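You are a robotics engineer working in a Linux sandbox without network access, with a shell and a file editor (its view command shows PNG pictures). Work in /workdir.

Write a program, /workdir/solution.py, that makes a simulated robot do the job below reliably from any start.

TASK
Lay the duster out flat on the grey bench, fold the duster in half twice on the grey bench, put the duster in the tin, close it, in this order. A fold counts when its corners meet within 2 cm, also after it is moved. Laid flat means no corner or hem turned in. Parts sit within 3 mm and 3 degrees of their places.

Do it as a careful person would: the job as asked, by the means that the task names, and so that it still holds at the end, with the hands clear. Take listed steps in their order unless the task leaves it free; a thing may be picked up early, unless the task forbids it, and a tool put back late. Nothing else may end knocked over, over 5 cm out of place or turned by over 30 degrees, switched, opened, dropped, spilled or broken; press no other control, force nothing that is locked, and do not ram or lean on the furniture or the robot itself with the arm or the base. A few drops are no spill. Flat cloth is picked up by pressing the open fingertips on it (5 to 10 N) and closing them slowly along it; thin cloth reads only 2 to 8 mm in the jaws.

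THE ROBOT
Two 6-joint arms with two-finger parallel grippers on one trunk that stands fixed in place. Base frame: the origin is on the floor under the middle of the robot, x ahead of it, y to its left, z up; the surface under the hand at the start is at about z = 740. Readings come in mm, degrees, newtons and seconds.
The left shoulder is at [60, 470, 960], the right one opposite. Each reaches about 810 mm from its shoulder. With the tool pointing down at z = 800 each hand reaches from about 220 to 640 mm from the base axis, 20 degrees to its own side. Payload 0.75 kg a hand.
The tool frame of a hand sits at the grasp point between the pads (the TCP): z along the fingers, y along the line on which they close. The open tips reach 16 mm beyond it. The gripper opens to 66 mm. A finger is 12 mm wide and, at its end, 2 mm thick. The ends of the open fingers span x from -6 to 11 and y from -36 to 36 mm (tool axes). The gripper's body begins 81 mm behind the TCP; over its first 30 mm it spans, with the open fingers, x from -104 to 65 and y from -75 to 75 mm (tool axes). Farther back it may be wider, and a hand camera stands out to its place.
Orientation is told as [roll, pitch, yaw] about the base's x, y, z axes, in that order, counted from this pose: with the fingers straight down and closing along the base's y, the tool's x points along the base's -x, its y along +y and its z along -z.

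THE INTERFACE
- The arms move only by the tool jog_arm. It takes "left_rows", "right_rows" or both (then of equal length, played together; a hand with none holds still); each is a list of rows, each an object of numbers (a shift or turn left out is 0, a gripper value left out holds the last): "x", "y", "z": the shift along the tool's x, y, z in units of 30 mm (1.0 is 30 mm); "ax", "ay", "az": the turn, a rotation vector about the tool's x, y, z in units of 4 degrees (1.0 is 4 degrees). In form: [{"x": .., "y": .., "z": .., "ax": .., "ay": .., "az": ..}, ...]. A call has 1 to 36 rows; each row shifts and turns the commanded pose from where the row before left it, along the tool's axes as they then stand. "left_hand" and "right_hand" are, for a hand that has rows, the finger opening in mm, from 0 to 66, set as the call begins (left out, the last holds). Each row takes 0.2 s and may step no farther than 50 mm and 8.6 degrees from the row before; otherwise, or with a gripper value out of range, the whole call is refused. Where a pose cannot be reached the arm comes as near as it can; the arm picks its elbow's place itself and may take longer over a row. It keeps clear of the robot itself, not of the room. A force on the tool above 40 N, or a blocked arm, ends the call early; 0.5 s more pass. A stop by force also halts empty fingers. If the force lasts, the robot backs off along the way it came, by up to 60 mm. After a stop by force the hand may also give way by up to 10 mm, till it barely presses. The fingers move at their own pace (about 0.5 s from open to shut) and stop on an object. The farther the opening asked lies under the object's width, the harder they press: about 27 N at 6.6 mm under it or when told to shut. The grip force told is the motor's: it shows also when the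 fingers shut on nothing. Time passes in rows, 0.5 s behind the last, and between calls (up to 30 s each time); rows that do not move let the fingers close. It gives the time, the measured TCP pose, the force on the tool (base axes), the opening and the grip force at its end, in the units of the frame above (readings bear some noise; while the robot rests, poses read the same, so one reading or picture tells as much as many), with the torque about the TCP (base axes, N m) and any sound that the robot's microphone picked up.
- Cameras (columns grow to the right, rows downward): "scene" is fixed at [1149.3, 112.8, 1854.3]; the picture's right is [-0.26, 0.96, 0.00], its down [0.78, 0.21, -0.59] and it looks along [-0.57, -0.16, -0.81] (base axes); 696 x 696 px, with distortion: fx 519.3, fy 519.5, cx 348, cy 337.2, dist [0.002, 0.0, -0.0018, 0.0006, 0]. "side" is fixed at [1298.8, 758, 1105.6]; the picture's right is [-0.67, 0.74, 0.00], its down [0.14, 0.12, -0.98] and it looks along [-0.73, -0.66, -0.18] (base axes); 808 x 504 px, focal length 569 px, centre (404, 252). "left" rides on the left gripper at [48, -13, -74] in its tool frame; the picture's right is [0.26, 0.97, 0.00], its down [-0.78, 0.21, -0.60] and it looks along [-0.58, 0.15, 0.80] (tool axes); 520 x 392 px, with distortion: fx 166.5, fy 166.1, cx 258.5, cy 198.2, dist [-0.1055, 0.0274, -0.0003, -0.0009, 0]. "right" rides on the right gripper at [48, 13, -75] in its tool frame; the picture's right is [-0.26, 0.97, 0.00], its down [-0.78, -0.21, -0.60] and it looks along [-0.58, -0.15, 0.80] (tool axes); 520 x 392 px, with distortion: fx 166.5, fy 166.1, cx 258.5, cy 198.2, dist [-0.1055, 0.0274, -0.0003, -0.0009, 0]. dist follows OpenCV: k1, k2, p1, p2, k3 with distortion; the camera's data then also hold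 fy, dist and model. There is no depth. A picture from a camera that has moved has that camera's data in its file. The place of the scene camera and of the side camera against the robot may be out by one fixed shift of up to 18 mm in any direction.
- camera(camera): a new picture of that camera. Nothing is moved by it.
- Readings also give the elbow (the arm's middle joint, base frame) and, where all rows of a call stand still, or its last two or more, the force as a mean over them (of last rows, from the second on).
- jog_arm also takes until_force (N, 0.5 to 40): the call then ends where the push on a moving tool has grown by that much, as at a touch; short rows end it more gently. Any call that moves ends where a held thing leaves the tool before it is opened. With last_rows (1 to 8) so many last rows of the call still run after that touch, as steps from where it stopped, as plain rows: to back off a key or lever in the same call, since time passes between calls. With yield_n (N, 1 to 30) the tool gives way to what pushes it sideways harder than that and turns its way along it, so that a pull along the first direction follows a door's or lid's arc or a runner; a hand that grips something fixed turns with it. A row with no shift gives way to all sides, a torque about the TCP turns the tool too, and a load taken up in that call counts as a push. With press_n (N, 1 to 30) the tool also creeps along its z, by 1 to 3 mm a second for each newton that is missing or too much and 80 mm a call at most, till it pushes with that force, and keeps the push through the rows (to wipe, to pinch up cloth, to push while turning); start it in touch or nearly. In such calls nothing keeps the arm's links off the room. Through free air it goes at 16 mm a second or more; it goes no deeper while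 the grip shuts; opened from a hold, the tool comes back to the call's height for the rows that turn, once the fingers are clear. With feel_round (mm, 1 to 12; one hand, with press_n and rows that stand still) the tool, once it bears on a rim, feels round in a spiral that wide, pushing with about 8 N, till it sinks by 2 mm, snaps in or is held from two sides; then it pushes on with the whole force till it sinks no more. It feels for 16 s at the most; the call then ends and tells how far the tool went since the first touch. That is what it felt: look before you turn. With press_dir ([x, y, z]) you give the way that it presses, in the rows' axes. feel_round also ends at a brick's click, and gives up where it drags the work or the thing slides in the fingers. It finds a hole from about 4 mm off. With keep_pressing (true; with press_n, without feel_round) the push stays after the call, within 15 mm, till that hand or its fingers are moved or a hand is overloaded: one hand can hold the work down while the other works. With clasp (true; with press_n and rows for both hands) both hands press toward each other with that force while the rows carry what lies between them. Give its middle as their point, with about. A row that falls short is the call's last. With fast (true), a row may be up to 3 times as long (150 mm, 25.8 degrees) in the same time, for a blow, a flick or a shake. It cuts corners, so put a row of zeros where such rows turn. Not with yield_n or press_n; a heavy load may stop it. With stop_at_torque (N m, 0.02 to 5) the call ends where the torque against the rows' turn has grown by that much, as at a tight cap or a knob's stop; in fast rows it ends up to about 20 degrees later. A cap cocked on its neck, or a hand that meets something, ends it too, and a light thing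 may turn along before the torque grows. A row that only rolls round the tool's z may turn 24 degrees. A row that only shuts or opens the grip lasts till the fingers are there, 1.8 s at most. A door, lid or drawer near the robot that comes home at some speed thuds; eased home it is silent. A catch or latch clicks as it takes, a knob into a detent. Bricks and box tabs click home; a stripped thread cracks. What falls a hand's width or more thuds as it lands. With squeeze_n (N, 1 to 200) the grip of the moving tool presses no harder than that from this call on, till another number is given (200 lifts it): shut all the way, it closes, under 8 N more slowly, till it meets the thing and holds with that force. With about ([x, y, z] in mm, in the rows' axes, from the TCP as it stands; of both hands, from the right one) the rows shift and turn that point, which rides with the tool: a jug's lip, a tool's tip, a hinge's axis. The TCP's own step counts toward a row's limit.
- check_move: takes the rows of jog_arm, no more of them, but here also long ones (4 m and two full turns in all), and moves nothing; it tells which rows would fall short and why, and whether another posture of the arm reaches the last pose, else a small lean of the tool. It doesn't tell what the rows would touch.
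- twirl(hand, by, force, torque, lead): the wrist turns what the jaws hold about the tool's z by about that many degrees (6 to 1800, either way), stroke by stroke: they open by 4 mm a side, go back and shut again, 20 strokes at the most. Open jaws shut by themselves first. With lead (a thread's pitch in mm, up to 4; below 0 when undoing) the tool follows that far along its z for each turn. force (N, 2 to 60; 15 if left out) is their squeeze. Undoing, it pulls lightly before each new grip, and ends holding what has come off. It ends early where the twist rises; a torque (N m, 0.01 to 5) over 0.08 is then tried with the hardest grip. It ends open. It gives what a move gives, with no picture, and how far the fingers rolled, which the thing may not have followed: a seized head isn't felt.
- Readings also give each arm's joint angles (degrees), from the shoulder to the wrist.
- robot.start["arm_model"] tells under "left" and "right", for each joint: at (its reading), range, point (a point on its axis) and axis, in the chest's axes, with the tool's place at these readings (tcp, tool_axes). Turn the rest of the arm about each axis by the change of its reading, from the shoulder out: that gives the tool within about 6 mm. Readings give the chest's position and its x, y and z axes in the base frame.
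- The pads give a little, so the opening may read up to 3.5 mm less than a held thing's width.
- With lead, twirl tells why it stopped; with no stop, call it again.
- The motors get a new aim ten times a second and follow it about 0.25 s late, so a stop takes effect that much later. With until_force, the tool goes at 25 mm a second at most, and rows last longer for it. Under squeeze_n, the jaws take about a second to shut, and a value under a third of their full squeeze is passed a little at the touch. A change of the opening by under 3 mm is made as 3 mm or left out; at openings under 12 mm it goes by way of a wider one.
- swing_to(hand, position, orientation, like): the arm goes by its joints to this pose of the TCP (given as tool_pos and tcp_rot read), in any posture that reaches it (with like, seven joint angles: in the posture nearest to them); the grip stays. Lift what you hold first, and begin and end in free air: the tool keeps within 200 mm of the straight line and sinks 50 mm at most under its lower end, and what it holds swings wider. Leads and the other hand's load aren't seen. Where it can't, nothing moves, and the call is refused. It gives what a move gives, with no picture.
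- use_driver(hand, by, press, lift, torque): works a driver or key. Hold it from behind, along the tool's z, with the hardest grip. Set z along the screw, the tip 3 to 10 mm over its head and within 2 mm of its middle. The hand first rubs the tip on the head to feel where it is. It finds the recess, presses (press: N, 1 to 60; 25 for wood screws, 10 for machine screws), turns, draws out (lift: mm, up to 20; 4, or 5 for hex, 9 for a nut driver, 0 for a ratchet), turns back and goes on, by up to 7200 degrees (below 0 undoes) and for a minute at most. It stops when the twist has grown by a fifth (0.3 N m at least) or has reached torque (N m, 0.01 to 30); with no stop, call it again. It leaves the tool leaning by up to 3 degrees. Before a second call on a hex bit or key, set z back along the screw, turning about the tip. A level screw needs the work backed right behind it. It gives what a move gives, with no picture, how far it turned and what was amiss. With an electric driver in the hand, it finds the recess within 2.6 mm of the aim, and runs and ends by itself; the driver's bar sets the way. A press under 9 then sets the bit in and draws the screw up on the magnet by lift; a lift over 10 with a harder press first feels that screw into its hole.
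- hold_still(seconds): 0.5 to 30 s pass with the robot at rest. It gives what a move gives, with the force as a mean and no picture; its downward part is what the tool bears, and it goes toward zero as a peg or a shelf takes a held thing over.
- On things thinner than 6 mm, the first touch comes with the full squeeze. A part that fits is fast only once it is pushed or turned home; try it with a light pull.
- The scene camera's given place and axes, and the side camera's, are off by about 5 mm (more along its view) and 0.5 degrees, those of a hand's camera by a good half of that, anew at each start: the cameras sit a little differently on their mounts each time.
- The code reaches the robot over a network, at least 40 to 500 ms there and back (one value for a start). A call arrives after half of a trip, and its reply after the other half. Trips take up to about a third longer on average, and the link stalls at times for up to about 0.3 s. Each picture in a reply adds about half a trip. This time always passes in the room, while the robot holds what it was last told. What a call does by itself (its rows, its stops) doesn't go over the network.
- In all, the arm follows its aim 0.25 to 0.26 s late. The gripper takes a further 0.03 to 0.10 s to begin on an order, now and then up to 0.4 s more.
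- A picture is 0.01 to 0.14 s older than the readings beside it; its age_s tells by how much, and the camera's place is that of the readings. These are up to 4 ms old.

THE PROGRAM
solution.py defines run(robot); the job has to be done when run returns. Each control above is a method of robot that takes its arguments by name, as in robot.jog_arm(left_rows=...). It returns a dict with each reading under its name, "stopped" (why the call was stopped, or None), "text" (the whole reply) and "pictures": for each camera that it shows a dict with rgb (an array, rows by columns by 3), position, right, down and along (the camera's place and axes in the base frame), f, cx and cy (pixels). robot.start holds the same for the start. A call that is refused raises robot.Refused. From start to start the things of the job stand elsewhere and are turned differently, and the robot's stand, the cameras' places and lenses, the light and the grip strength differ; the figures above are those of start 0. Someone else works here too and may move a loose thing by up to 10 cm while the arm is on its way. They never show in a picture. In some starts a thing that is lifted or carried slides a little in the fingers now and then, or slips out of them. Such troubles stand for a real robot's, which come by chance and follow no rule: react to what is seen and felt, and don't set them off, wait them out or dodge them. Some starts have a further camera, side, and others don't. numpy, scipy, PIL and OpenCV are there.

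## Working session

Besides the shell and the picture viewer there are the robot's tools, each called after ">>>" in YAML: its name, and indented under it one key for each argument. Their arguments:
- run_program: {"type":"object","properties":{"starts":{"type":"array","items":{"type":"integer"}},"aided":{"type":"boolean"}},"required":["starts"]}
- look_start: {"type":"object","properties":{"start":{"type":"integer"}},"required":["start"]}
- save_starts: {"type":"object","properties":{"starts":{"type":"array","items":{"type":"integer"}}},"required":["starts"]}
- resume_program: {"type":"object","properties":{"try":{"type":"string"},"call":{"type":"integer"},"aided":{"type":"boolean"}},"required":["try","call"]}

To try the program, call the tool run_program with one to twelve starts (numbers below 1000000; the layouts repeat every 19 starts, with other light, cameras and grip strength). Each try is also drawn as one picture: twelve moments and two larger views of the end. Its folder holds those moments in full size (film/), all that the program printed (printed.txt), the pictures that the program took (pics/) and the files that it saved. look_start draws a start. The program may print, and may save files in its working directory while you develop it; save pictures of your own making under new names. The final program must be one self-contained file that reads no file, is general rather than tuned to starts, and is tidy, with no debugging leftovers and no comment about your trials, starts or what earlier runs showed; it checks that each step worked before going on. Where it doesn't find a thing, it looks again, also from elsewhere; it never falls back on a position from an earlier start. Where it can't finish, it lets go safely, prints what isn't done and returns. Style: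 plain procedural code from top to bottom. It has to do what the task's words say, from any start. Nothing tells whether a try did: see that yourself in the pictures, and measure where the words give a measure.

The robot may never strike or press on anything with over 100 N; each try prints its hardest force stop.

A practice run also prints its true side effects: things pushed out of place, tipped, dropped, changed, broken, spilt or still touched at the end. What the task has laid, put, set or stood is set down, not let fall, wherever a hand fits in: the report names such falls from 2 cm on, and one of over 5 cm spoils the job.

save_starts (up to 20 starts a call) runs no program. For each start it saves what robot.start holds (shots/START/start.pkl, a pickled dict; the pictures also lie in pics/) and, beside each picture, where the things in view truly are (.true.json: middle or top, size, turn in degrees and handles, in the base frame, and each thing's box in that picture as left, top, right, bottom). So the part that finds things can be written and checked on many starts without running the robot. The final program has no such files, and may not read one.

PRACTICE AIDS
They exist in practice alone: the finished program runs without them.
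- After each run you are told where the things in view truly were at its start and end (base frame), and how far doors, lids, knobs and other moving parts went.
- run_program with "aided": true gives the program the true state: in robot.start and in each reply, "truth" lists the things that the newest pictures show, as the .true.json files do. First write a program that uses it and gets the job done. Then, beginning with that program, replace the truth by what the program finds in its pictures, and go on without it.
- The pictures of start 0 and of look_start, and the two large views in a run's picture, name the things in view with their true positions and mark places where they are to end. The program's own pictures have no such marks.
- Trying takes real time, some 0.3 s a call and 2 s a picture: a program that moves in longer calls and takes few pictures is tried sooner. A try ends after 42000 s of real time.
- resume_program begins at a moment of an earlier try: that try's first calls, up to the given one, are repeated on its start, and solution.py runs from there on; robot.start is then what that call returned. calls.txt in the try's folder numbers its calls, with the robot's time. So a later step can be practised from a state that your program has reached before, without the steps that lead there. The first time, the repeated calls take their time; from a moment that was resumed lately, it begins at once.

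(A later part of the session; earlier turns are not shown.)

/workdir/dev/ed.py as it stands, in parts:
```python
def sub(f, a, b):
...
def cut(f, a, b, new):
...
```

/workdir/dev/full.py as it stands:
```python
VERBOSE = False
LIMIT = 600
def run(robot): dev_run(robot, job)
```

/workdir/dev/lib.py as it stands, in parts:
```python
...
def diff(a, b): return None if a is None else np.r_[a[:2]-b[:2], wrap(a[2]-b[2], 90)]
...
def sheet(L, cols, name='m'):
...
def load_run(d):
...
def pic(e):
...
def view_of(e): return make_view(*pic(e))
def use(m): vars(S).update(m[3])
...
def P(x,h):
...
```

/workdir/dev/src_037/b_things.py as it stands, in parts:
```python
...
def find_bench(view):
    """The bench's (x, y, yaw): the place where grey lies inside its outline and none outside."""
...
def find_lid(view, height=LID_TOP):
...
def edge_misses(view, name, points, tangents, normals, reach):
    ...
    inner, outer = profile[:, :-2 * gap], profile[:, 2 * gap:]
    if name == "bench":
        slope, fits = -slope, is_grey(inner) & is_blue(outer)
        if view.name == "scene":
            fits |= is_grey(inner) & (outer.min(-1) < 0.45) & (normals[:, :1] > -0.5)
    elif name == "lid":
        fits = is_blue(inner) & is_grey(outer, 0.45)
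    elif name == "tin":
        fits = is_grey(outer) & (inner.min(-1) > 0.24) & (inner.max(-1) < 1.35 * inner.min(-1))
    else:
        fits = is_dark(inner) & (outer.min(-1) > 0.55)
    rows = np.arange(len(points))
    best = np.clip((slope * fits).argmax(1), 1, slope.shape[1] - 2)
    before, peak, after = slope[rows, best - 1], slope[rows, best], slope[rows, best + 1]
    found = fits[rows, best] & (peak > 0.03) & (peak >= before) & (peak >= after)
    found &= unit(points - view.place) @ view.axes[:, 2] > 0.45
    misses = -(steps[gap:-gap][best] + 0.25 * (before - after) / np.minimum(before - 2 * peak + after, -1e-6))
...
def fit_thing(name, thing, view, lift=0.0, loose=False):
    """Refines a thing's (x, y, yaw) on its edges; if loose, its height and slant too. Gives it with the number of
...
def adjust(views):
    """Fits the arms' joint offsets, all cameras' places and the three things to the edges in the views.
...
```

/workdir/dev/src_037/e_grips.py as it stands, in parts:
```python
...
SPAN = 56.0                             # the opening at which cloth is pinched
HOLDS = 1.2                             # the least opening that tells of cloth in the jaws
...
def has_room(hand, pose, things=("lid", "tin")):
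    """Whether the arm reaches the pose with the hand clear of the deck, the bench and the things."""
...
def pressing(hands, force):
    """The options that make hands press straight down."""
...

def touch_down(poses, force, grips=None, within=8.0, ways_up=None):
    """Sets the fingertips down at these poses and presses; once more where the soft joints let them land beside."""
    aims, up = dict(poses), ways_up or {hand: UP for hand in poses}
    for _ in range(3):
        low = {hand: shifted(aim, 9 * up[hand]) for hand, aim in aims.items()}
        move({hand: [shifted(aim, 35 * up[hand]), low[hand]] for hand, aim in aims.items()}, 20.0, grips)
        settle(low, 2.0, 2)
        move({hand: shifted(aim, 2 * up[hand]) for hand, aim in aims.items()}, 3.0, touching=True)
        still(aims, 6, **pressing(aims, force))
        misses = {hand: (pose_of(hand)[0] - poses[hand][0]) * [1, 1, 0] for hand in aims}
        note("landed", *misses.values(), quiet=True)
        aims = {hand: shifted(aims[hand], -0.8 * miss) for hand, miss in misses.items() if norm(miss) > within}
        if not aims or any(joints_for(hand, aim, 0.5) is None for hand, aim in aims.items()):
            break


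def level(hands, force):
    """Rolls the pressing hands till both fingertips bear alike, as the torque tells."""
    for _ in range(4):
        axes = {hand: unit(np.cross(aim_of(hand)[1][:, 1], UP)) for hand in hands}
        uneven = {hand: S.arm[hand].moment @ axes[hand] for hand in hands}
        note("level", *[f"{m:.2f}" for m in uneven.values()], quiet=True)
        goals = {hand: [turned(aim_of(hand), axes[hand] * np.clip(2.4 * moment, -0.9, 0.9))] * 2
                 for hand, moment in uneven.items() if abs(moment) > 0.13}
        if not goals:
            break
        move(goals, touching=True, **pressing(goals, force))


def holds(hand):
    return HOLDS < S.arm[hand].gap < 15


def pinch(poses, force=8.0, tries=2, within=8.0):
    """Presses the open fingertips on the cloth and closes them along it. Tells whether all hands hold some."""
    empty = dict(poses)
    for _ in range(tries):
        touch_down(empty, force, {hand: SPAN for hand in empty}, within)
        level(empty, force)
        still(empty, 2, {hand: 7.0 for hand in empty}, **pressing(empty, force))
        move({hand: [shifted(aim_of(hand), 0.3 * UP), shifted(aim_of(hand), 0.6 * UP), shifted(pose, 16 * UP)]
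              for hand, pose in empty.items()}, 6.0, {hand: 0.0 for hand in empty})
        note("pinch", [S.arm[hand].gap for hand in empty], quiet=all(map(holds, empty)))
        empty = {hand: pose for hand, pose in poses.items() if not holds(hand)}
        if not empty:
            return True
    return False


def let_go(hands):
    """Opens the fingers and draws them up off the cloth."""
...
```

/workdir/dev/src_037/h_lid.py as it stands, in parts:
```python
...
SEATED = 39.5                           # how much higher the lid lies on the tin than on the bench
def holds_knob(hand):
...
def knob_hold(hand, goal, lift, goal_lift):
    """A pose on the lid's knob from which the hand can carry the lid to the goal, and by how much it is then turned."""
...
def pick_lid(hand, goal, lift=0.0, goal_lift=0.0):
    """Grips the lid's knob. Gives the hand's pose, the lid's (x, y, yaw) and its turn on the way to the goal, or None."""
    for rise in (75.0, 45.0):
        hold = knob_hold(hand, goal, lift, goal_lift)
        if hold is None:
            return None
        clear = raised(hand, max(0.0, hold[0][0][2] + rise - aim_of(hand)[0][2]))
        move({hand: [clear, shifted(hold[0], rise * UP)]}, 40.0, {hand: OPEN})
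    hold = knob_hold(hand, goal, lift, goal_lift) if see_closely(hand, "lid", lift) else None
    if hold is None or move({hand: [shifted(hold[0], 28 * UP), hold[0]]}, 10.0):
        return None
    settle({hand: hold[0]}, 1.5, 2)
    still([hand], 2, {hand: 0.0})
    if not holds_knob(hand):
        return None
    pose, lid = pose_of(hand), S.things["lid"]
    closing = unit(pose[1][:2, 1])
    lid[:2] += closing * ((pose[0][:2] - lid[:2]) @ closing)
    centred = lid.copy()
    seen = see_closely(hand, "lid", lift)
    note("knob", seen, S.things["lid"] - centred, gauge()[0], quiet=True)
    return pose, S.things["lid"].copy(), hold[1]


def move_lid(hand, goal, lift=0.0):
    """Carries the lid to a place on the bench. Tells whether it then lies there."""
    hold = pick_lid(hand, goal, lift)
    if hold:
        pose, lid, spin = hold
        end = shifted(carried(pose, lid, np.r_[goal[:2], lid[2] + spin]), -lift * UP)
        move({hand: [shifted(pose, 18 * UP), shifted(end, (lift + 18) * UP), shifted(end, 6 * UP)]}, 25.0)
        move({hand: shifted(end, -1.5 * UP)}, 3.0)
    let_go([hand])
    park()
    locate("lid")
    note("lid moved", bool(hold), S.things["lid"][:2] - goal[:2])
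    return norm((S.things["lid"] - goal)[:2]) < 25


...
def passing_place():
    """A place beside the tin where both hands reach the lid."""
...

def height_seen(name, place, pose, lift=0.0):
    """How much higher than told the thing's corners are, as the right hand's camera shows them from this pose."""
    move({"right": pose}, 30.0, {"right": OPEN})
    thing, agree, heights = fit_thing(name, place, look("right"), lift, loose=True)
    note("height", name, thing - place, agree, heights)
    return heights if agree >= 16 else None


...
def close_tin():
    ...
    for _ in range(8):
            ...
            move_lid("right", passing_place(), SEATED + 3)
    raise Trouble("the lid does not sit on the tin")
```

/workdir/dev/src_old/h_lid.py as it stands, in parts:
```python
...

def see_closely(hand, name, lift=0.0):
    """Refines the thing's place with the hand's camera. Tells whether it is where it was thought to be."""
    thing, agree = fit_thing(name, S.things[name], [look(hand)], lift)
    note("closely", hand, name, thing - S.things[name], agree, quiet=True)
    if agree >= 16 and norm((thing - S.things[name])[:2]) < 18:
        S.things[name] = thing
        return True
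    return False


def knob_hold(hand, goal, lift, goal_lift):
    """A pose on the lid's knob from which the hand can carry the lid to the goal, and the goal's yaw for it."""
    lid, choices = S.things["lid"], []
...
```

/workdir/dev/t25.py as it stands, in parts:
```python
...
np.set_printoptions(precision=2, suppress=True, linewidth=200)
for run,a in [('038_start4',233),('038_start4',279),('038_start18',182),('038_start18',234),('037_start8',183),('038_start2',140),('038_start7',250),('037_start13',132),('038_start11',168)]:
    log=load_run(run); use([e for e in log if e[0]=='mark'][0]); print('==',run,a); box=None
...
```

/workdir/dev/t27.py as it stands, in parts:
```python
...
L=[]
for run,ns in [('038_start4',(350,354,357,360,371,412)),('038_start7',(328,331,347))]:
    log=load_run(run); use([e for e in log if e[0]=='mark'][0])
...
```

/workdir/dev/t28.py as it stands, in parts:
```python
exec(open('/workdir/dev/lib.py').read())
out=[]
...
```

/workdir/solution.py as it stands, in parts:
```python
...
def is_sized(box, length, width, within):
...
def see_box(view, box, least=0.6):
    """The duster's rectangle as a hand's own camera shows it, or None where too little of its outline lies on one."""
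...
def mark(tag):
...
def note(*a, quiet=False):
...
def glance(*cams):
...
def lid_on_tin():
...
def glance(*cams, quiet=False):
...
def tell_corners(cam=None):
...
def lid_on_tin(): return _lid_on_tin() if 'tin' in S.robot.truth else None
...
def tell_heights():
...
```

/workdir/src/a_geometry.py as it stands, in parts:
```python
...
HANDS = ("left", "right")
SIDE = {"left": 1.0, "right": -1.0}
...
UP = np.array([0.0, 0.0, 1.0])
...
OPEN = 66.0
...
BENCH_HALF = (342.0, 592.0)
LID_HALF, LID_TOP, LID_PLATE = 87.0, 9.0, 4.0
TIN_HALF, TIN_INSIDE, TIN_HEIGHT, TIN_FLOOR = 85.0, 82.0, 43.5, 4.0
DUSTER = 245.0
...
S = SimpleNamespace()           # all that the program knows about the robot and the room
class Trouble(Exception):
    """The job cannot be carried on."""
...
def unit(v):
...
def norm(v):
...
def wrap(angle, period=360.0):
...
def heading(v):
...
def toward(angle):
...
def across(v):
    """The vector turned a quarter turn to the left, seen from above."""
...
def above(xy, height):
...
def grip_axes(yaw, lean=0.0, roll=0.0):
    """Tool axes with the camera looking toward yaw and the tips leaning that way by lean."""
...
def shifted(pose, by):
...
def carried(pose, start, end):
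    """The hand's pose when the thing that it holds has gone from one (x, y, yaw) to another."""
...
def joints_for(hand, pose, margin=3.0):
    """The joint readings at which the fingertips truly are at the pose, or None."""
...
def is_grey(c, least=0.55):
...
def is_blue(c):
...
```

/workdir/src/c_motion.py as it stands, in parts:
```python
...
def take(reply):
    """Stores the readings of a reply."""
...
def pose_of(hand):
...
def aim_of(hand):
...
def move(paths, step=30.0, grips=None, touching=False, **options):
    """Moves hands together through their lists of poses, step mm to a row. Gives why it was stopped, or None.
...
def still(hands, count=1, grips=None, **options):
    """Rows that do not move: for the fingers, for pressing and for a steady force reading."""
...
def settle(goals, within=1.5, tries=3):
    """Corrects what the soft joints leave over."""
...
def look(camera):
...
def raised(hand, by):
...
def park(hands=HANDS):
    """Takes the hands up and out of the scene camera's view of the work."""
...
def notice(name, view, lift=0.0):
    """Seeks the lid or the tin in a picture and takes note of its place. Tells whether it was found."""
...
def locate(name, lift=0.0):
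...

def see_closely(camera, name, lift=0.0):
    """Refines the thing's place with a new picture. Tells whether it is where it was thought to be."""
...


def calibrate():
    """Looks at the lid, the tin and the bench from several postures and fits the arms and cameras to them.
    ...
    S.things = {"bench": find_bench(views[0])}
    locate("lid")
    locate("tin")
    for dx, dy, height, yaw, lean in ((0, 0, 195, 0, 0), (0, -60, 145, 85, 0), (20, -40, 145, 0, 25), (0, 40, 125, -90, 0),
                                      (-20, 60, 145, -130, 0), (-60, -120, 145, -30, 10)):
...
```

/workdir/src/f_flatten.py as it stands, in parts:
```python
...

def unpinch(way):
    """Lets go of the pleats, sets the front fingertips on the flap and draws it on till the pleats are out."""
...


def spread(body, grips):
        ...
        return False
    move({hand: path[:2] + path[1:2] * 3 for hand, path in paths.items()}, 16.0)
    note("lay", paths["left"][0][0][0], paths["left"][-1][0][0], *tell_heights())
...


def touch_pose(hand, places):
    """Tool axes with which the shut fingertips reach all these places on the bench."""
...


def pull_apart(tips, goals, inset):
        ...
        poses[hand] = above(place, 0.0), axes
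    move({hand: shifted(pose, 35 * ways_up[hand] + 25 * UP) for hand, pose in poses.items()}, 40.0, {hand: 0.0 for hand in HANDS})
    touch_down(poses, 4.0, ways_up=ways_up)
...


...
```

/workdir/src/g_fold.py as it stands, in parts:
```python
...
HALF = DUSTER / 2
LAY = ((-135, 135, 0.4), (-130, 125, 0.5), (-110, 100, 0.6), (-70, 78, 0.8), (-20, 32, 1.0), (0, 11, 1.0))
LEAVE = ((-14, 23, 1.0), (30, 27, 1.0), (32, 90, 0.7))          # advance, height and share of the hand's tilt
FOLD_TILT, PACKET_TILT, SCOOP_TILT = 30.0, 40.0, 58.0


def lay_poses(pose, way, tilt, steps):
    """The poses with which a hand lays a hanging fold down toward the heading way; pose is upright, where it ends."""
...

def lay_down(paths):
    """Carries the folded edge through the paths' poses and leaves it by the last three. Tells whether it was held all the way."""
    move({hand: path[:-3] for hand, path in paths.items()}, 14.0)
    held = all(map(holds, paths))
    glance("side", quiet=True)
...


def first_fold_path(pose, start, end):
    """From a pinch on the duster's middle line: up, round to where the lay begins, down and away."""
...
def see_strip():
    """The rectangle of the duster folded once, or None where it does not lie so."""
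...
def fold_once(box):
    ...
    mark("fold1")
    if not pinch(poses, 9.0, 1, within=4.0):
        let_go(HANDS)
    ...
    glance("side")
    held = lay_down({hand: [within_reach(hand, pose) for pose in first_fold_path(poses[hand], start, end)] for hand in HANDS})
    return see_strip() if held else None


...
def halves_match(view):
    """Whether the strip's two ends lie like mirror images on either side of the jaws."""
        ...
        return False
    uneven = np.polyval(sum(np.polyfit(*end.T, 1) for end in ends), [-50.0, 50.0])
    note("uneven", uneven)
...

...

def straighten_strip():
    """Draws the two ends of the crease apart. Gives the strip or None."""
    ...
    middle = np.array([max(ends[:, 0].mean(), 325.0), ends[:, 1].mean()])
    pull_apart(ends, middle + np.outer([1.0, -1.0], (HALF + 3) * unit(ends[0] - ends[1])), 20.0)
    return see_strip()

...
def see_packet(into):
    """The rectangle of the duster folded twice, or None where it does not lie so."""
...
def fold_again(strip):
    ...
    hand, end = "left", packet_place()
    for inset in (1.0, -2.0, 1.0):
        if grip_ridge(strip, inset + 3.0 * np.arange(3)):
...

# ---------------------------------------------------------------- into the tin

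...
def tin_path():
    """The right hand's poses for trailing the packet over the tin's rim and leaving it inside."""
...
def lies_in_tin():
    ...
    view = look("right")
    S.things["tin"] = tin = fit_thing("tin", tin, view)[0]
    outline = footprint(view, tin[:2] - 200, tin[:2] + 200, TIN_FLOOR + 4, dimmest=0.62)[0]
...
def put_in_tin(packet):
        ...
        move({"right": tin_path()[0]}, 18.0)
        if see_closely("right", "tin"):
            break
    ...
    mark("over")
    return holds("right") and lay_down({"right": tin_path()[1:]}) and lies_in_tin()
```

```bash
cd /workdir; cat > dev/t29.py <<'EOF'
src=open('/workdir/dev/lib.py').read(); exec(src)
code=open('/workdir/src/b_things.py').read()
code=code.replace("fits = is_grey(outer) & (inner.min(-1) > 0.24) & (inner.max(-1) < 1.35 * inner.min(-1))","fits = is_grey(outer) & (inner.max(-1) > 0.27) & ~is_blue(inner)")
exec(code)
items=[]
for run in ('038_start2','038_start4','038_start7'):
    log=load_run(run); marks=[e for e in log if e[0]=='mark']; calls={e[1]:e for e in log if e[0]=='call'}
    for e in log:
        if e[0]=='note' and (e[2][0]=='closely' and e[2][2]=='tin' or e[2][0]=='height' and e[2][1]=='tin') and e[1]<352+100*(run[-1]!='7'):
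            items.append((run,e[1],marks[0],calls[e[1]],[m for m in marks if m[1]<=e[1]][-1]))
for half,h in ((82,43.5),(85,45.0)):
    TIN_INSIDE,TIN_HEIGHT=half,h; print(half,h)
    for run,n,m0,c,m in items:
        use(m); v=view_of(c); T={t['name']:t for t in c[4].get('truth') or []}; t=T.get('tin') or m[4]['tin']
        th,ag,hs=fit_thing('tin',S.things['tin'],v,0.0,loose=True)
        print(run,n,f'cam z {v.place[2]-740:.0f} agree {ag} mean {hs.mean():.1f}',hs,diff(th,np.r_[t['centre'][:2],t['yaw']]))
EOF
python3 dev/t29.py
python3 - <<'EOF'
exec(open('/workdir/dev/lib.py').read())
log=load_run('038_start4'); L=[]
for e in log:
    if e[0]=='call' and e[1] in (350,354): L.append(cv2.resize(pic(e)[1]['rgb'][0:270,20:420],None,fx=2,fy=2,interpolation=cv2.INTER_CUBIC))
sheet(L,2)
EOF
```

```text
82 43.5
038_start2 190 cam z 252 agree 38 mean -0.8 [ 0.  -1.3 -1.7 -0.4] [-5.4 -3.5 -0.2]
038_start2 234 cam z 214 agree 48 mean -0.3 [ 0.4  0.1 -1.  -0.7] [-7.1 -4.1 -0.2]
038_start2 236 cam z 190 agree 58 mean -0.4 [ 0.6  0.4 -1.4 -1.2] [-7.4 -4.3 -0.1]
038_start2 238 cam z 144 agree 42 mean -0.6 [-0.5 -0.1 -0.7 -1.1] [-7.5 -3.8 -0.1]
038_start2 275 cam z 217 agree 49 mean -0.5 [ 0.4 -0.1 -1.3 -0.8] [-7.5 -4.4 -1.1]
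038_start2 277 cam z 189 agree 57 mean -0.5 [ 0.5  0.4 -1.6 -1.5] [-7.6 -4.4 -0.9]
038_start2 279 cam z 143 agree 44 mean -0.8 [-0.7 -0.3 -0.9 -1.3] [-7.8 -3.8 -1. ]
038_start4 325 cam z 248 agree 38 mean -1.4 [-1.3 -0.8 -1.6 -2.1] [-1.1  8.9  0.2]
038_start4 350 cam z 214 agree 49 mean -0.9 [-0.4 -0.2 -1.4 -1.6] [-1.3  9.6  1.4]
038_start4 352 cam z 188 agree 58 mean -0.6 [-0.4  0.1 -0.8 -1.2] [-1.6  9.6  1.3]
038_start4 354 cam z 143 agree 44 mean 0.0 [ 1.4  1.3 -1.4 -1.2] [-2.4  8.8  1.9]
038_start4 389 cam z 215 agree 49 mean -0.8 [-0.4 -0.  -1.2 -1.5] [-1.2  9.9  1.4]
038_start4 391 cam z 189 agree 59 mean -0.7 [-0.6 -0.2 -0.9 -1.3] [-1.7  9.4  1.3]
038_start4 393 cam z 143 agree 43 mean -0.1 [ 1.4  1.1 -1.6 -1.3] [-2.5  8.7  2. ]
038_start4 431 cam z 215 agree 49 mean -0.8 [-0.3 -0.1 -1.3 -1.5] [-1.2  9.7  1.2]
038_start4 433 cam z 189 agree 59 mean -0.8 [-0.6 -0.2 -0.9 -1.3] [-1.7  9.7  1.1]
038_start4 435 cam z 144 agree 42 mean 0.2 [ 1.8  1.4 -1.5 -1.1] [-2.7  8.7  1.8]
038_start7 296 cam z 247 agree 39 mean -0.4 [-1.3  0.7  0.5 -1.5] [-1.6  1.5 -0.2]
038_start7 321 cam z 211 agree 50 mean -0.7 [-0.5  0.3 -0.9 -1.6] [-1.3  1.6 -0.2]
038_start7 323 cam z 184 agree 57 mean -0.9 [-1.1 -0.1 -0.7 -1.7] [-1.2  2.1 -0.3]
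038_start7 325 cam z 138 agree 43 mean -1.1 [-0.7 -0.4 -1.6 -1.8] [-2.   2.  -0.2]
85 45.0
038_start2 190 cam z 252 agree 39 mean -9.3 [ -6.3  -7.6 -12.4 -11.1] [-4.5 -4.9 -0.2]
038_start2 234 cam z 214 agree 66 mean -8.2 [-7.9 -7.6 -8.5 -8.8] [-5.2 -3.7 -0.2]
038_start2 236 cam z 190 agree 57 mean -7.3 [-6.2 -6.4 -8.4 -8.2] [-6.  -4.  -0.1]
038_start2 238 cam z 144 agree 42 mean -5.8 [-5.6 -5.3 -5.9 -6.3] [-6.  -3.4 -0.1]
038_start2 275 cam z 217 agree 49 mean -8.3 [-7.5 -8.  -9.1 -8.7] [-5.7 -4.2 -1.1]
038_start2 277 cam z 189 agree 56 mean -7.4 [-6.3 -6.5 -8.5 -8.3] [-6.2 -4.2 -0.9]
038_start2 279 cam z 143 agree 44 mean -5.9 [-5.8 -5.5 -6.  -6.4] [-6.3 -3.4 -1. ]
038_start4 325 cam z 248 agree 38 mean -9.7 [ -7.2  -6.7 -12.1 -12.7] [-0.2  7.3  0.2]
038_start4 350 cam z 214 agree 49 mean -8.6 [-8.1 -7.9 -9.1 -9.3] [0.4 9.8 1.4]
038_start4 352 cam z 188 agree 58 mean -7.4 [-7.2 -6.7 -7.6 -8. ] [0.  9.9 1.3]
038_start4 354 cam z 143 agree 44 mean -5.1 [-3.7 -3.9 -6.5 -6.3] [-0.7  9.   1.9]
038_start4 389 cam z 215 agree 49 mean -8.6 [-8.2 -7.8 -9.  -9.4] [ 0.6 10.1  1.4]
038_start4 391 cam z 189 agree 59 mean -7.6 [-7.5 -7.  -7.7 -8.2] [-0.   9.7  1.3]
038_start4 393 cam z 143 agree 43 mean -5.2 [-3.8 -4.1 -6.6 -6.3] [-0.9  8.9  1.9]
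038_start4 431 cam z 215 agree 49 mean -8.6 [-8.  -7.8 -9.1 -9.3] [0.5 9.9 1.2]
038_start4 433 cam z 189 agree 59 mean -7.6 [-7.5 -7.1 -7.8 -8.1] [-0.1 10.   1.1]
038_start4 435 cam z 144 agree 42 mean -5.0 [-3.5 -3.9 -6.5 -6.1] [-1.1  8.9  1.7]
038_start7 296 cam z 247 agree 39 mean -8.8 [ -7.6  -5.8 -10.  -11.8] [-1.5 -0.1 -0.2]
038_start7 321 cam z 211 agree 49 mean -8.3 [-8.1 -7.4 -8.6 -9.3] [ 0.4  1.2 -0.3]
038_start7 323 cam z 184 agree 56 mean -7.5 [-7.7 -6.7 -7.4 -8.4] [ 0.3  1.8 -0.3]
038_start7 325 cam z 138 agree 42 mean -5.7 [-4.5 -6.  -6.9 -5.4] [-2.2  1.4 -0.4]
```

View /workdir/pics/m.png

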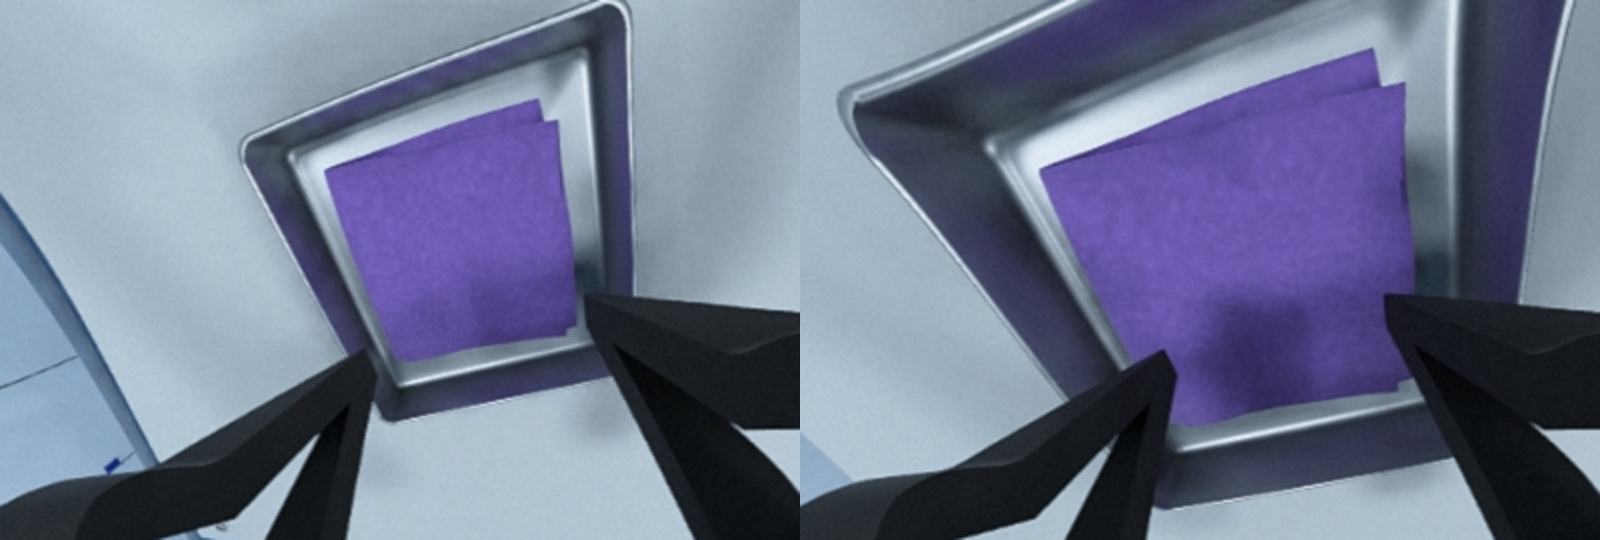

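```bash
cd /workdir; cat > dev/t30.py <<'EOF'
exec(open('/workdir/dev/lib.py').read())
for d in sorted(glob.glob('/workdir/runs/03[578]*')):
    try: log=pickle.load(open(d+'/log.pkl','rb'))
    except Exception: continue
    strip=None
    for e in log:
        if e[0]=='mark' and e[2]=='strip': strip=np.array(e[4]['duster']['own_corners'])
        if e[0]=='mark' and e[2] in('packet','lid') and strip is not None:
            C=np.array(e[4]['duster']['own_corners']); sp=np.linalg.norm(C[:,None]-C[None],axis=2).max()
            if sp<60 and e[2]=='packet':
                left=np.argsort(-strip[:,1]); a,b=left[:2],left[2:]
                a=a[np.argsort(strip[a,2])]; b=b[np.argsort(strip[b,2])]
                ax=np.array([toward(100),toward(190)]).T
                print(d[-11:],e[1],f'{sp:.0f}','strip top-bottom L',(strip[a[1]]-strip[a[0]]),'R',(strip[b[1]]-strip[b[0]]),'| packet L-R',(C[a].mean(0)-C[b].mean(0))[:2]@ax,'z',C[np.r_[a,b],2]-740,'in L',(C[a[1]]-C[a[0]])[:2]@ax,'in R',(C[b[1]]-C[b[0]])[:2]@ax)
            elif e[2]=='lid': print('    in tin',f'{sp:.0f}'); break
EOF
python3 dev/t30.py
cat > dev/t31.py <<'EOF'
exec(open('/workdir/dev/lib.py').read())
for run in ('038_start2','038_start4','038_start7'):
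  log=load_run(run); m=[e for e in log if e[0]=='mark'][0]; calls={e[1]:e for e in log if e[0]=='call'}
  for top,plate in ((9.0,4.0),(6.5,1.0),(5.5,1.0)):
    LID_TOP,LID_PLATE=top,plate; use(m); import copy; S.arm=copy.deepcopy(S.arm); S.things=copy.deepcopy(S.things); T=m[4]
    for h in HANDS: S.arm[h].offset=np.zeros(6); S.arm[h].mount_error=np.zeros(6)
    S.scene_error=np.zeros(6)
    views=[view_of(e) for n,e in calls.items() if n<=m[1] and e[2]=='camera']; sc=views[0]; views=[sc]+[v for v in views if v.name!='scene']
    S.things={'bench':find_bench(sc)}; notice('lid',sc); notice('tin',sc)
    ag=adjust(views); hs={}
    for e in log:
        if e[0]=='note' and e[2][0]=='closely' and e[2][2]=='lid':
            v=view_of(calls[e[1]]); lid=find_lid(v); T={t['name']:t for t in calls[e[1]][4]['truth']}
            if lid is None or 'blue lid' not in T or T['blue lid']['centre'][2]>759: continue
            hs.setdefault(v.name,[]).append(fit_thing('lid',fit_thing('lid',lid,v)[0],v,0.0,True)[2].mean())
    print(run,top,{k:(round(a,3),b) for k,(a,b) in ag.items()},{k:np.array(v) for k,v in hs.items()})
EOF
python3 dev/t31.py
```

```text
/035_start9 147 14 strip top-bottom L [ 3. -8.  2.] R [-1. -2.  0.] | packet L-R [ 2.4 -0.9] z [2. 4. 1. 1.] in L [-9.2 -0.4] in R [-13.6   3.4]
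/037_start0 229 12 strip top-bottom L [5. 0. 1.] R [2. 3. 3.] | packet L-R [ 5.5 -0.5] z [2. 3. 2. 1.] in L [-1.8  1.3] in R [-10.5   3.9]
037_start13 159 12 strip top-bottom L [ 1. -4.  1.] R [-10.  -2.   0.] | packet L-R [5.1 3.2] z [2. 3. 1. 1.] in L [-4.1 -0.3] in R [7.8 3.7]
037_start16 170 12 strip top-bottom L [1. 5. 1.] R [7. 8. 1.] | packet L-R [2.8 1.5] z [3. 3. 2. 1.] in L [-5.6 -3.1] in R [-12.2   0.1]
/037_start6 373 9 strip top-bottom L [ 2. -4.  1.] R [ 0. -1.  1.] | packet L-R [ 2.4 -0.9] z [2. 3. 1. 1.] in L [-4.3 -1.3] in R [-7.8 -3.7]
038_start11 210 46 strip top-bottom L [1. 1. 1.] R [-13.  -4.   0.] | packet L-R [14.5  1.5] z [1. 2. 3. 1.] in L [-9.6 -2.4] in R [39.7 23.5]
038_start14 259 55 strip top-bottom L [-40.  -4.   0.] R [-43.  -2.   0.] | packet L-R [19.7  8.2] z [42. 19.  9. 24.] in L [  1.7 -13.5] in R [11.6 42.6]
/038_start2 171 13 strip top-bottom L [3. 4. 1.] R [2. 6. 1.] | packet L-R [4.4 1.8] z [3. 3. 2. 1.] in L [-4.5 -2.3] in R [-12.2   0.1]
    in tin 11
/038_start4 305 18 strip top-bottom L [3. 1. 4.] R [4. 4. 1.] | packet L-R [-0.1 -9.1] z [3. 4. 1. 1.] in L [-13.4  -6.8] in R [-7.8 -3.7]
    in tin 15
/038_start7 278 8 strip top-bottom L [3. 1. 1.] R [-6. -3.  0.] | packet L-R [-1.3 -1.8] z [3. 3. 1. 2.] in L [-5.2 -6.2] in R [ 1.8 -1.3]
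    in tin 7
038_start2 9.0 {'scene': (1.0, 188), 'left': (1.0, 547), 'right': (0.998, 425)} {'left': array([-0.7, -0.6, -0.8, -0.4, -0.8, -0.1]), 'right': array([-4.2, -4. , -4.3, -3.8])}
038_start2 6.5 {'scene': (1.0, 188), 'left': (0.996, 548), 'right': (0.998, 422)} {'left': array([0.3, 0.3, 0.9, 0.2]), 'right': array([-2.1, -1.9, -2.2, -1.7])}
038_start2 5.5 {'scene': (1.0, 188), 'left': (0.996, 547), 'right': (0.995, 419)} {'left': array([0.5, 0.7, 0.5]), 'right': array([-1.3, -1.1, -1.4, -0.8])}
038_start4 9.0 {'scene': (0.982, 218), 'left': (0.985, 538), 'right': (0.991, 431)} {'left': array([-2.5, -2.3, -2.2]), 'right': array([-4.1, -3.6, -3.8, -3.4, -3.9, -3. ])}
038_start4 6.5 {'scene': (0.982, 218), 'left': (0.996, 538), 'right': (0.991, 430)} {'left': array([-1. , -1.3, -0.9]), 'right': array([-1.9, -1.4, -1.5, -1.2, -1.7, -0.8])}
038_start4 5.5 {'scene': (0.982, 218), 'left': (1.0, 536), 'right': (0.991, 432)} {'left': array([-0.4, -0.9, -0.4]), 'right': array([-1. , -0.6, -0.7, -0.3, -0.8,  0.1])}
038_start7 9.0 {'scene': (0.994, 155), 'left': (0.987, 528), 'right': (1.0, 414)} {'left': array([-0.7, -1.2, -1.2]), 'right': array([-3.1, -2.8])}
038_start7 6.5 {'scene': (0.994, 154), 'left': (0.992, 524), 'right': (1.0, 413)} {'left': array([0.2, 0. , 0.1]), 'right': array([-0.6, -0.2])}
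038_start7 5.5 {'scene': (0.994, 156), 'left': (0.99, 526), 'right': (1.0, 411)} {'left': array([0.5, 0.5, 0.6]), 'right': array([0.5, 0.8])}
```

```bash
cd /workdir; cat > dev/t32.py <<'EOF'
exec(open('/workdir/dev/lib.py').read())
np.set_printoptions(precision=1, suppress=True, linewidth=200)
for run,a in [('038_start4',233),('038_start18',182),('037_start8',183),('038_start2',140),('038_start7',250),('037_start13',132),('038_start11',168)]:
    log=load_run(run); use([e for e in log if e[0]=='mark'][0]); print('==',run,a); box=None; s=''
    for e in log:
        if e[0]=='note' and e[1]==a and e[2][0]=='box': box=e[2][2]
        if e[0]=='note' and e[1]>a and e[2][0]=='landed': print(s); s=''
        if e[0]=='note' and e[1]>a and e[2][0]=='level': break
        if e[0]=='call' and e[1]>a and e[2]=='jog_arm':
            p,ax=P(e,'left'); inw=toward(box[2]); d=p[:2]-(box[:2]-box[3]/2*inw)
            s+=f" ({d@inw:4.1f} {d@across(inw):4.1f} z{p[2]-740:4.1f}{'P' if 'press_n' in e[3] else ' '})"
EOF
python3 dev/t32.py
```

```text
== 038_start4 233
 (-1.1 -3.1 z11.6 ) ( 0.9 -0.8 z 8.1 ) ( 1.3  0.3 z 1.8 ) ( 2.1 -0.9 z 0.4P)
== 038_start18 182
 ( 2.5 -3.0 z11.2 ) ( 1.8 -1.8 z10.0 ) (-0.2  2.8 z 6.0 ) ( 0.9 -0.4 z 2.7 ) ( 2.9 -4.1 z 0.8P)
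 (-1.6  0.7 z 0.9 ) (-1.3  5.3 z 3.4 ) (-0.1  2.0 z 5.8 ) (-0.3  2.0 z 5.6 ) ( 0.9  0.9 z 0.8P)
== 037_start8 183
 ( 2.0 -3.3 z10.4 ) ( 2.1  1.3 z 7.6 ) ( 3.4  2.0 z 1.6 ) ( 3.8  1.4 z-0.2P)
== 038_start2 140
 ( 1.0 -2.9 z 8.9 ) ( 0.9 -1.8 z 8.6 ) ( 2.0 -0.5 z 2.8 ) ( 3.2 -1.4 z 1.8P)
 ( 0.0  4.5 z 2.3 ) (-1.5  0.9 z 3.9 ) (-1.4  0.7 z 9.2 ) ( 1.5 -2.4 z 6.8 ) ( 3.0 -4.8 z 2.2P)
 ( 0.4  3.0 z 1.7 ) (-3.1  7.2 z 2.2 ) (-3.6  5.6 z 7.6 ) (-1.0  4.2 z 6.5 ) (-0.3  2.8 z 1.9P)
== 038_start7 250
 ( 2.0 -3.4 z10.7 ) (-0.1 -0.6 z 6.9 ) ( 1.1  2.8 z 6.5 ) ( 1.4  0.5 z 4.5 ) ( 3.5 -3.1 z 0.2P)
 ( 1.1  0.7 z-0.0 ) (-2.1  5.6 z 2.3 ) (-2.4  2.4 z 9.9 ) ( 0.0  0.1 z 7.3 ) ( 0.4 -0.3 z-0.0P)
== 037_start13 132
 ( 3.9 -2.5 z10.0 ) ( 1.6  0.3 z 6.9 ) ( 2.9  2.6 z 6.4 ) ( 1.4  0.4 z 4.5 ) ( 0.8 -0.8 z 1.0P)
== 038_start11 168
 ( 2.7  1.2 z 7.8 ) ( 1.5  4.8 z 7.5 ) ( 1.0  4.2 z 6.5 ) ( 1.4  2.8 z 4.8 ) ( 2.1  0.8 z 2.0P)
```

```bash
cd /workdir; cp -r src dev/src_038; python3 - <<'EOF'
exec(open('/workdir/dev/ed.py').read())
sub('a_geometry.py','LID_HALF, LID_TOP, LID_PLATE = 87.0, 9.0, 4.0','LID_HALF, LID_TOP, LID_PLATE = 87.0, 6.0, 1.0')
sub('b_things.py','fits = is_grey(outer) & (inner.min(-1) > 0.24) & (inner.max(-1) < 1.35 * inner.min(-1))','fits = is_grey(outer) & (inner.max(-1) > 0.27) & ~is_blue(inner)')
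cut('c_motion.py','def see_closely','def calibrate','''def see_closely(hand, name, lift=0.0):
    """Refines the thing's place with the hand's camera. Gives how much higher than told its four corners are,
    or None if it is not where it was thought to be."""
    thing, agree, heights = fit_thing(name, S.things[name], look(hand), lift, loose=True)
    note("closely", hand, name, thing - S.things[name], agree, heights, quiet=agree >= 22)
    if agree < 22 or norm((thing - S.things[name])[:2]) > 20 or abs(heights).max() > 14:
        return None
    S.things[name] = thing
    return heights


''')
cut('e_grips.py','def touch_down','def holds(','''def touch_down(poses, force, grips=None, within=8.0, ways_up=None):
    """Sets the fingertips down at these poses and presses; once more where the soft joints let them land beside."""
    aims, up = dict(poses), ways_up or {hand: UP for hand in poses}
    for last in (False, True):
        low = {hand: shifted(aim, 9 * up[hand]) for hand, aim in aims.items()}
        move({hand: [shifted(aim, 35 * up[hand]), low[hand]] for hand, aim in aims.items()}, 20.0, grips)
        settle(low, 2.0, 2)
        move({hand: shifted(aim, 2 * up[hand]) for hand, aim in aims.items()}, 3.0, touching=True)
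        still(aims, 6, **pressing(aims, force))
        misses = {hand: (pose_of(hand)[0] - poses[hand][0]) * [1, 1, 0] for hand in aims}
        note("landed", *misses.values(), quiet=True)
        aims = {hand: shifted(aims[hand], -0.7 * miss) for hand, miss in misses.items() if norm(miss) > within}
        if last or not aims or any(joints_for(hand, aim, 0.5) is None for hand, aim in aims.items()):
            return
        move({hand: raised(hand, 25.0) for hand in aims}, 15.0)


def level(hands, force):
    """Rolls the pressing hands, by small steps, till both fingertips bear alike, as the torque tells."""
    for _ in range(6):
        uneven = {hand: float(S.arm[hand].moment @ aim_of(hand)[1][:, 0]) for hand in hands}
        note("level", *[f"{m:.2f}" for m in uneven.values()], quiet=True)
        rows = {hand: [{"ax": float(np.clip(0.5 * moment, -0.2, 0.2))}, {}] for hand, moment in uneven.items() if abs(moment) > 0.13}
        if not rows:
            return
        take(S.robot.jog_arm(**{hand + "_rows": rows[hand] for hand in rows}, **pressing(rows, force)))


''')
sub('e_grips.py','def pinch(poses, force=8.0, tries=2, within=8.0):','def pinch(poses, force=8.0, tries=2, within=8.0, ways_up=None):')
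sub('e_grips.py','{hand: SPAN for hand in empty}, within)','{hand: SPAN for hand in empty}, within, ways_up)')
s=open('/workdir/src/e_grips.py').read()
s=s.rstrip('\n')+'''


def trail_down(paths, quick):
    """Carries hanging cloth along the paths, down to the bench. The hands pass so many poses before the last
    quickly and from rest, so that the lower hem lands pointing back and is not tucked under."""
    move({hand: path[:-1 - quick] + [path[-2 - quick]] * min(quick, 3) for hand, path in paths.items()}, 16.0)
    note("lay", quick, *tell_heights(), quiet=True)
    if quick:
        move({hand: path[-1 - quick:-1] for hand, path in paths.items()}, 140.0, fast=True)
    move({hand: path[-1] for hand, path in paths.items()}, 9.0)
'''
open('/workdir/src/e_grips.py','w').write(s)
cut('f_flatten.py','    move({hand: path[:2] + path[1:2] * 3','    unpinch(way)','    trail_down(paths, 4)\n')
cut('f_flatten.py','def touch_pose','    move({hand: shifted(pose, 35 * ways_up','''def touch_choices(hand, places):
    """The best few tool axes with which the shut fingertips reach all these places on the bench."""
    out = heading(np.mean(places, 0) - S.arm[hand].points[1][:2])
    ways = (grip_axes(out + swing * SIDE[hand], lean) for lean in (0.0, 12.0, -12.0, 24.0, -24.0, 34.0) for swing in (0, 40, -40))
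    fitting = (axes for axes in ways if all(has_room(hand, (above(place, rise), axes)) for place in places for rise in (0.0, 60.0)))
    return list(itertools.islice(fitting, 7))


def pull_apart(tips, goals, inset):
    """Strokes a fingertip down on each of two opposite corners, from within, and slides the corners to their goals.
    Tells whether the hands have room for it."""
    places, shifts, ways_up = {}, {}, {}
    for hand, i in zip(HANDS, np.argsort(-tips[:, 1])):
        inward = unit(tips[1 - i] - tips[i])
        shifts[hand], ways_up[hand] = np.r_[goals[i] - tips[i], 0.0], np.r_[inward, 1.0]
        places[hand] = tips[i] + inset * inward + np.array([np.zeros(2), 35 * inward, goals[i] - tips[i]])
    for axes in itertools.product(*(touch_choices(hand, places[hand]) for hand in HANDS)):
        steps = [[(above(place, 0.0), own) for place in places[hand]] for hand, own in zip(HANDS, axes)]
        if min(map(hand_gap, *steps)) > 16:
            break
    else:
        return False
    poses = {hand: own[0] for hand, own in zip(HANDS, steps)}
''')
sub('g_fold.py','LAY = ((-135, 135, 0.4), (-130, 125, 0.5), (-110, 100, 0.6), (-70, 78, 0.8), (-20, 32, 1.0), (0, 11, 1.0))','LAY = ((-135, 135, 0.4), (-135, 114, 0.5), (-55, 82, 0.8), (-22, 44, 1.0), (0, 11, 1.0))')
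cut('g_fold.py','def lay_down','    held = all','''def lay_down(paths, quick):
    """Carries the folded edge through the paths' poses and leaves it by the last three. Tells whether it was held all the way."""
    trail_down({hand: path[:-3] for hand, path in paths.items()}, quick)
''')
sub('g_fold.py','if not pinch(poses, 9.0, 1, within=4.0):','if not pinch(poses, 9.0, 1, 6.0):')
sub('g_fold.py','first_fold_path(poses[hand], start, end)] for hand in HANDS})','first_fold_path(poses[hand], start, end)] for hand in HANDS}, 2)')
cut('g_fold.py','    uneven = np.polyval','def straighten_strip','''    left, right = (np.polyval(np.polyfit(*end.T, 1), [-50.0, 50.0]) for end in ends)
    note("uneven", left + right, left - right)
    return abs(left + right).max() < 16 and np.mean(left - right) < 182


def pinch_crease(strip):
    """Pinches the strip in the middle of its crease, where both layers move together, again if the bite is thin.
    The fingertips land from within, in case the crease stands up. Gives the pose of the pinch, or None."""
    hand = "left"
    for inset, least in ((1.0, BITE), (-1.0, BITE), (3.0, BITE), (1.0, HOLDS)):
        move({hand: (above(strip[:2] - 30 * toward(strip[2]), 120.0), grip_axes(strip[2]))}, 40.0, {hand: OPEN})
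        strip = see_box(look(hand), strip)
        if strip is None or not is_sized(strip, HALF - 2, DUSTER - 4, 10.0):
            break
        mark("ridge")
        inward, width = toward(strip[2]), max(strip[3], HALF - 2)
        pose = above(strip[:2] + (strip[3] / 2 - width + inset) * inward, 0.0), grip_axes(strip[2])
        if pinch({hand: pose}, 9.0, 1, 6.0, {hand: np.r_[0.3 * inward, 1.0]}) and S.arm[hand].gap > least:
            return pose
        still([hand], 2, {hand: OPEN})
    return None


def grip_ridge(strip):
    """Lifts and draws the strip by its crease till a ridge stands right across its middle. The jaws then slide along
    the ridge, so that it cannot topple, and shut on it. Tells whether they hold it evenly."""
    hand, pose = "left", pinch_crease(strip)
    if pose is None:
        return False
    inward = unit(-pose[1][:2, 0])
    path = [shifted(pose, np.r_[advance * inward, height]) for advance, height in ((-12, 42), (-30, 52), (-40, 26), (22, 18))]
    move({hand: path[:-1]}, 10.0)
    still([hand], 2, {hand: 36.0})
    glance("side")
    move({hand: path[-1]}, 12.0)
    settle({hand: path[-1]})
    still([hand], 3, {hand: 0.0})
    note("gripped", S.arm[hand].gap, *tell_corners("side"))
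    return holds(hand) and halves_match(look(hand))


''')
sub('g_fold.py','FOLD_TILT, PACKET_TILT, SCOOP_TILT = 30.0, 40.0, 58.0','FOLD_TILT, PACKET_TILT, SCOOP_TILT = 30.0, 40.0, 58.0\nBITE = 2.05                             # the least opening that tells of four layers in the jaws')
cut('g_fold.py','    for inset in (1.0, -2.0, 1.0):','# ---------------------------------------------------------------- into','''    for attempt in range(3):
        strip = straighten_strip() if attempt else strip
        if strip is None:
            break
        if grip_ridge(strip):
            mark("fold2")
            path = lay_poses((above(end, 0.0), grip_axes(end[2] - 90)), end[2] + 180, PACKET_TILT, LAY + LEAVE)
            return see_packet(end[2]) if lay_down({hand: [raised(hand, 120.0)] + path}, 2) else None
        let_go([hand])
    return None


''')
sub('g_fold.py','''    pull_apart(ends, middle + np.outer([1.0, -1.0], (HALF + 3) * unit(ends[0] - ends[1])), 20.0)
    return see_strip()''','''    goals = middle + np.outer([1.0, -1.0], (HALF + 3) * unit(ends[0] - ends[1]))
    return see_strip() if pull_apart(ends, goals, 20.0) else None''')
sub('g_fold.py','if see_closely("right", "tin"):','if see_closely("right", "tin") is not None:')
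sub('g_fold.py','lay_down({"right": tin_path()[1:]}) and','lay_down({"right": tin_path()[1:]}, 0) and')
sub('g_fold.py','tin = fit_thing("tin", tin, view)[0]','tin = fit_thing("tin", tin, view, loose=True)[0]')
cut('h_lid.py','    hold = knob_hold(hand, goal, lift, goal_lift) if see_closely','def move_lid','''    hold = None if see_closely(hand, "lid", lift) is None else knob_hold(hand, goal, lift, goal_lift)
    if hold is None or move({hand: [shifted(hold[0], 28 * UP), hold[0]]}, 10.0):
        return None
    settle({hand: hold[0]}, 1.5, 2)
    still([hand], 2, {hand: 0.0})
    if not holds_knob(hand):
        return None
    pose, lid = pose_of(hand), S.things["lid"]
    closing = unit(pose[1][:2, 1])
    lid[:2] += closing * ((pose[0][:2] - lid[:2]) @ closing)
    return pose, lid.copy(), hold[1]


''')
cut('h_lid.py','def height_seen','    raise Trouble("the lid does not sit','''def set_lid(hand, hold):
    """Carries the lid to just over the tin, sees how it hangs in the jaws and lowers it in line with the tin.
    Tells whether it was still held there."""
    (pose, lid, spin), tin = hold, S.things["tin"]
    goal = S.things["lid"] = np.r_[tin[:2], lid[2] + spin + wrap(tin[2] - lid[2] - spin, 90.0)]
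    hover = shifted(carried(pose, lid, goal), (SEATED + 12) * UP)
    move({hand: [shifted(pose, 15 * UP), shifted(pose, (SEATED + 22) * UP), shifted(hover, 10 * UP), hover]}, 25.0)
    heights = see_closely(hand, "lid", SEATED + 12) if holds_knob(hand) else None
    if heights is None:
        return False
    end = shifted(carried(pose_of(hand), S.things["lid"], goal), -(12 + heights.mean()) * UP)
    settle({hand: shifted(end, 10 * UP)}, 0.7, 3)
    move({hand: shifted(end, 1 * UP)}, 3.0, touching=True)
    note("low", pose_of(hand)[0] - end[0])
    still([hand], 5, **pressing([hand], 4.0))
    note("down", pose_of(hand)[0] - end[0], S.arm[hand].gap)
    return True


def put_lid_on():
    """Measures the tin from where the hand will let go of the lid, then fetches the lid and sets it on.
    Tells whether it is seated: level with the rim and no higher than it should be."""
    hand, lid, tin = "right", S.things["lid"], S.things["tin"]
    pose, spin = knob_hold(hand, tin, 0.0, SEATED)
    lookout = shifted(carried(pose, lid, np.r_[tin[:2], lid[2] + spin]), (SEATED + 45) * UP)
    move({hand: [shifted(lookout, 30 * UP), lookout]}, 30.0, {hand: OPEN})
    rim = see_closely(hand, "tin")
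    hold = None if rim is None else pick_lid(hand, S.things["tin"], 0.0, SEATED)
    tin = S.things["tin"]
    found, agree, _ = fit_thing("tin", tin, look("scene"))
    note("tin again", found - tin, agree)
    if not hold or agree < 8 or norm((found - tin)[:2]) > 12:
        let_go([hand])
        return False
    if not set_lid(hand, hold):
        put_down(hand, hold[0])
        return False
    still([hand], 2, {hand: OPEN})
    move({hand: [raised(hand, 45.0), lookout]}, 20.0)
    S.things["lid"] = tin.copy()
    top = see_closely(hand, "lid", SEATED)
    note("free", lid_on_tin(), rim, top)
    return top is not None and (top - rim).max() < 2.8


def close_tin():
    """Passes the lid from the left hand to the right and sets it on the tin; takes it off again if it does not sit."""
    for _ in range(12):
        park()
        locate("lid")
        mark("lid")
        if norm((S.things["lid"] - S.things["tin"])[:2]) < 130:
            locate("lid", SEATED)
            move_lid("right", passing_place(), SEATED + 3)
            continue
        locate("tin")
        if S.things["lid"][1] > passing_place()[1] + 40 or knob_hold("right", S.things["tin"], 0.0, SEATED) is None:
            move_lid("left", passing_place())
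        elif put_lid_on():
            return
''')
cut('h_lid.py','def move_lid','    park()\n    locate("lid")\n    note("lid moved"','''def put_down(hand, pose):
    """Carries the lid across to over this pose of the hand, lowers it to the bench and lets go."""
    if holds_knob(hand):
        move({hand: [(np.r_[pose[0][:2], aim_of(hand)[0][2]], pose[1]), shifted(pose, 6 * UP)]}, 25.0)
        move({hand: shifted(pose, -1.5 * UP)}, 3.0)
    let_go([hand])


def move_lid(hand, goal, lift=0.0):
    """Carries the lid, low over the bench, to a place on it. Tells whether it then lies there."""
    hold = pick_lid(hand, goal, lift)
    if hold:
        pose, lid, spin = hold
        move({hand: shifted(pose, 18 * UP)}, 25.0)
        put_down(hand, shifted(carried(pose, lid, np.r_[goal[:2], lid[2] + spin]), -lift * UP))
    else:
        let_go([hand])
''')
EOF
sed -n 1,140p src/h_lid.py | grep -n "def " ; dev/build.sh dev/full.py; python3 dev/names.py solution.py; python3 dev/lays.py 038
```

```text
9:def holds_knob(hand):
13:def knob_hold(hand, goal, lift, goal_lift):
29:def pick_lid(hand, goal, lift=0.0, goal_lift=0.0):
50:def put_down(hand, pose):
58:def move_lid(hand, goal, lift=0.0):
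73:def clear_lid():
83:def passing_place():
88:def set_lid(hand, hold):
107:def put_lid_on():
133:def close_tin():
BUILD OK
_start1  33 >20 40 >20 39 >20 43 >20 52 <03 42 >20 52 <32 76[123] >30 83[1] s 87[1] s 86[1] s 87[1] s 98[1]
start10  38 >23 38 >20 42 >13 42 D 78[12] s 86[12] s 88[12] s 84[12] s 78[12] <30 91[13] s 92[1] s 98[1] s 100[1] s 100[1] <23 89[123] s 94[123] s 92[123] s 97[123] s 93[123] s 96[123]
start11  38 >23 73[2] >23 67 s 93* s 100* | 51 | 29 | 29 <32 35 >21 56 <03 48 >21 48
start14  32 <02 53 >21 53 <03 66 s 100* | 91* s 99* s 100* | 53 | 27 | 27 >21 22 <00 22 >20 22 >20 22 D 33 <21 33 >21 36
start17  35 >23 80[2] s 100[2] s 98[2] s 99[2] | 51 | 43 | 52 | 45 | 47 | 47 >20 64 s 81[3] s 83[3] s 83[23] <01 94[3] s 97[3] s 100[3] s 100[3]
start18  33 <02 50 >21 86* s 97* s 100* | 51 | 45 | 53 | 29 | 29 >30 32 >30 28 <31 26 >02 38
_start2  43 >30 73* s 93* s 98* | 51 | 29 | 29
_start4  35 >23 54 <01 59 s 72* s 81* s 88* s 99* | 54 | 41 | 52 | 29 | 29
_start5  31 >20 45 >20 44 >20 35 >20 46 <03 46 >20 44 <32 45 <32 56 <32 57 <03 64
_start7  42 >30 52 <12 50 >30 64 <12 85* s 93* s 100* | 54 | 28 | 27
_start8  41 >30 46 >30 46 <23 91[3] s 90[3] s 94[3] s 94[3] s 94[3] >01 77* >01 87[3] >01 78* >01 60 <23 60 >01 59
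_start9  36 >30 38 >23 85* <01 80* s 90* s 94* s 92* s 97* >23 74* s 89* s 95* s 97* s 99* | 51 | 40 | 48 | 39 | 48 | 48 | 48 | 48
```

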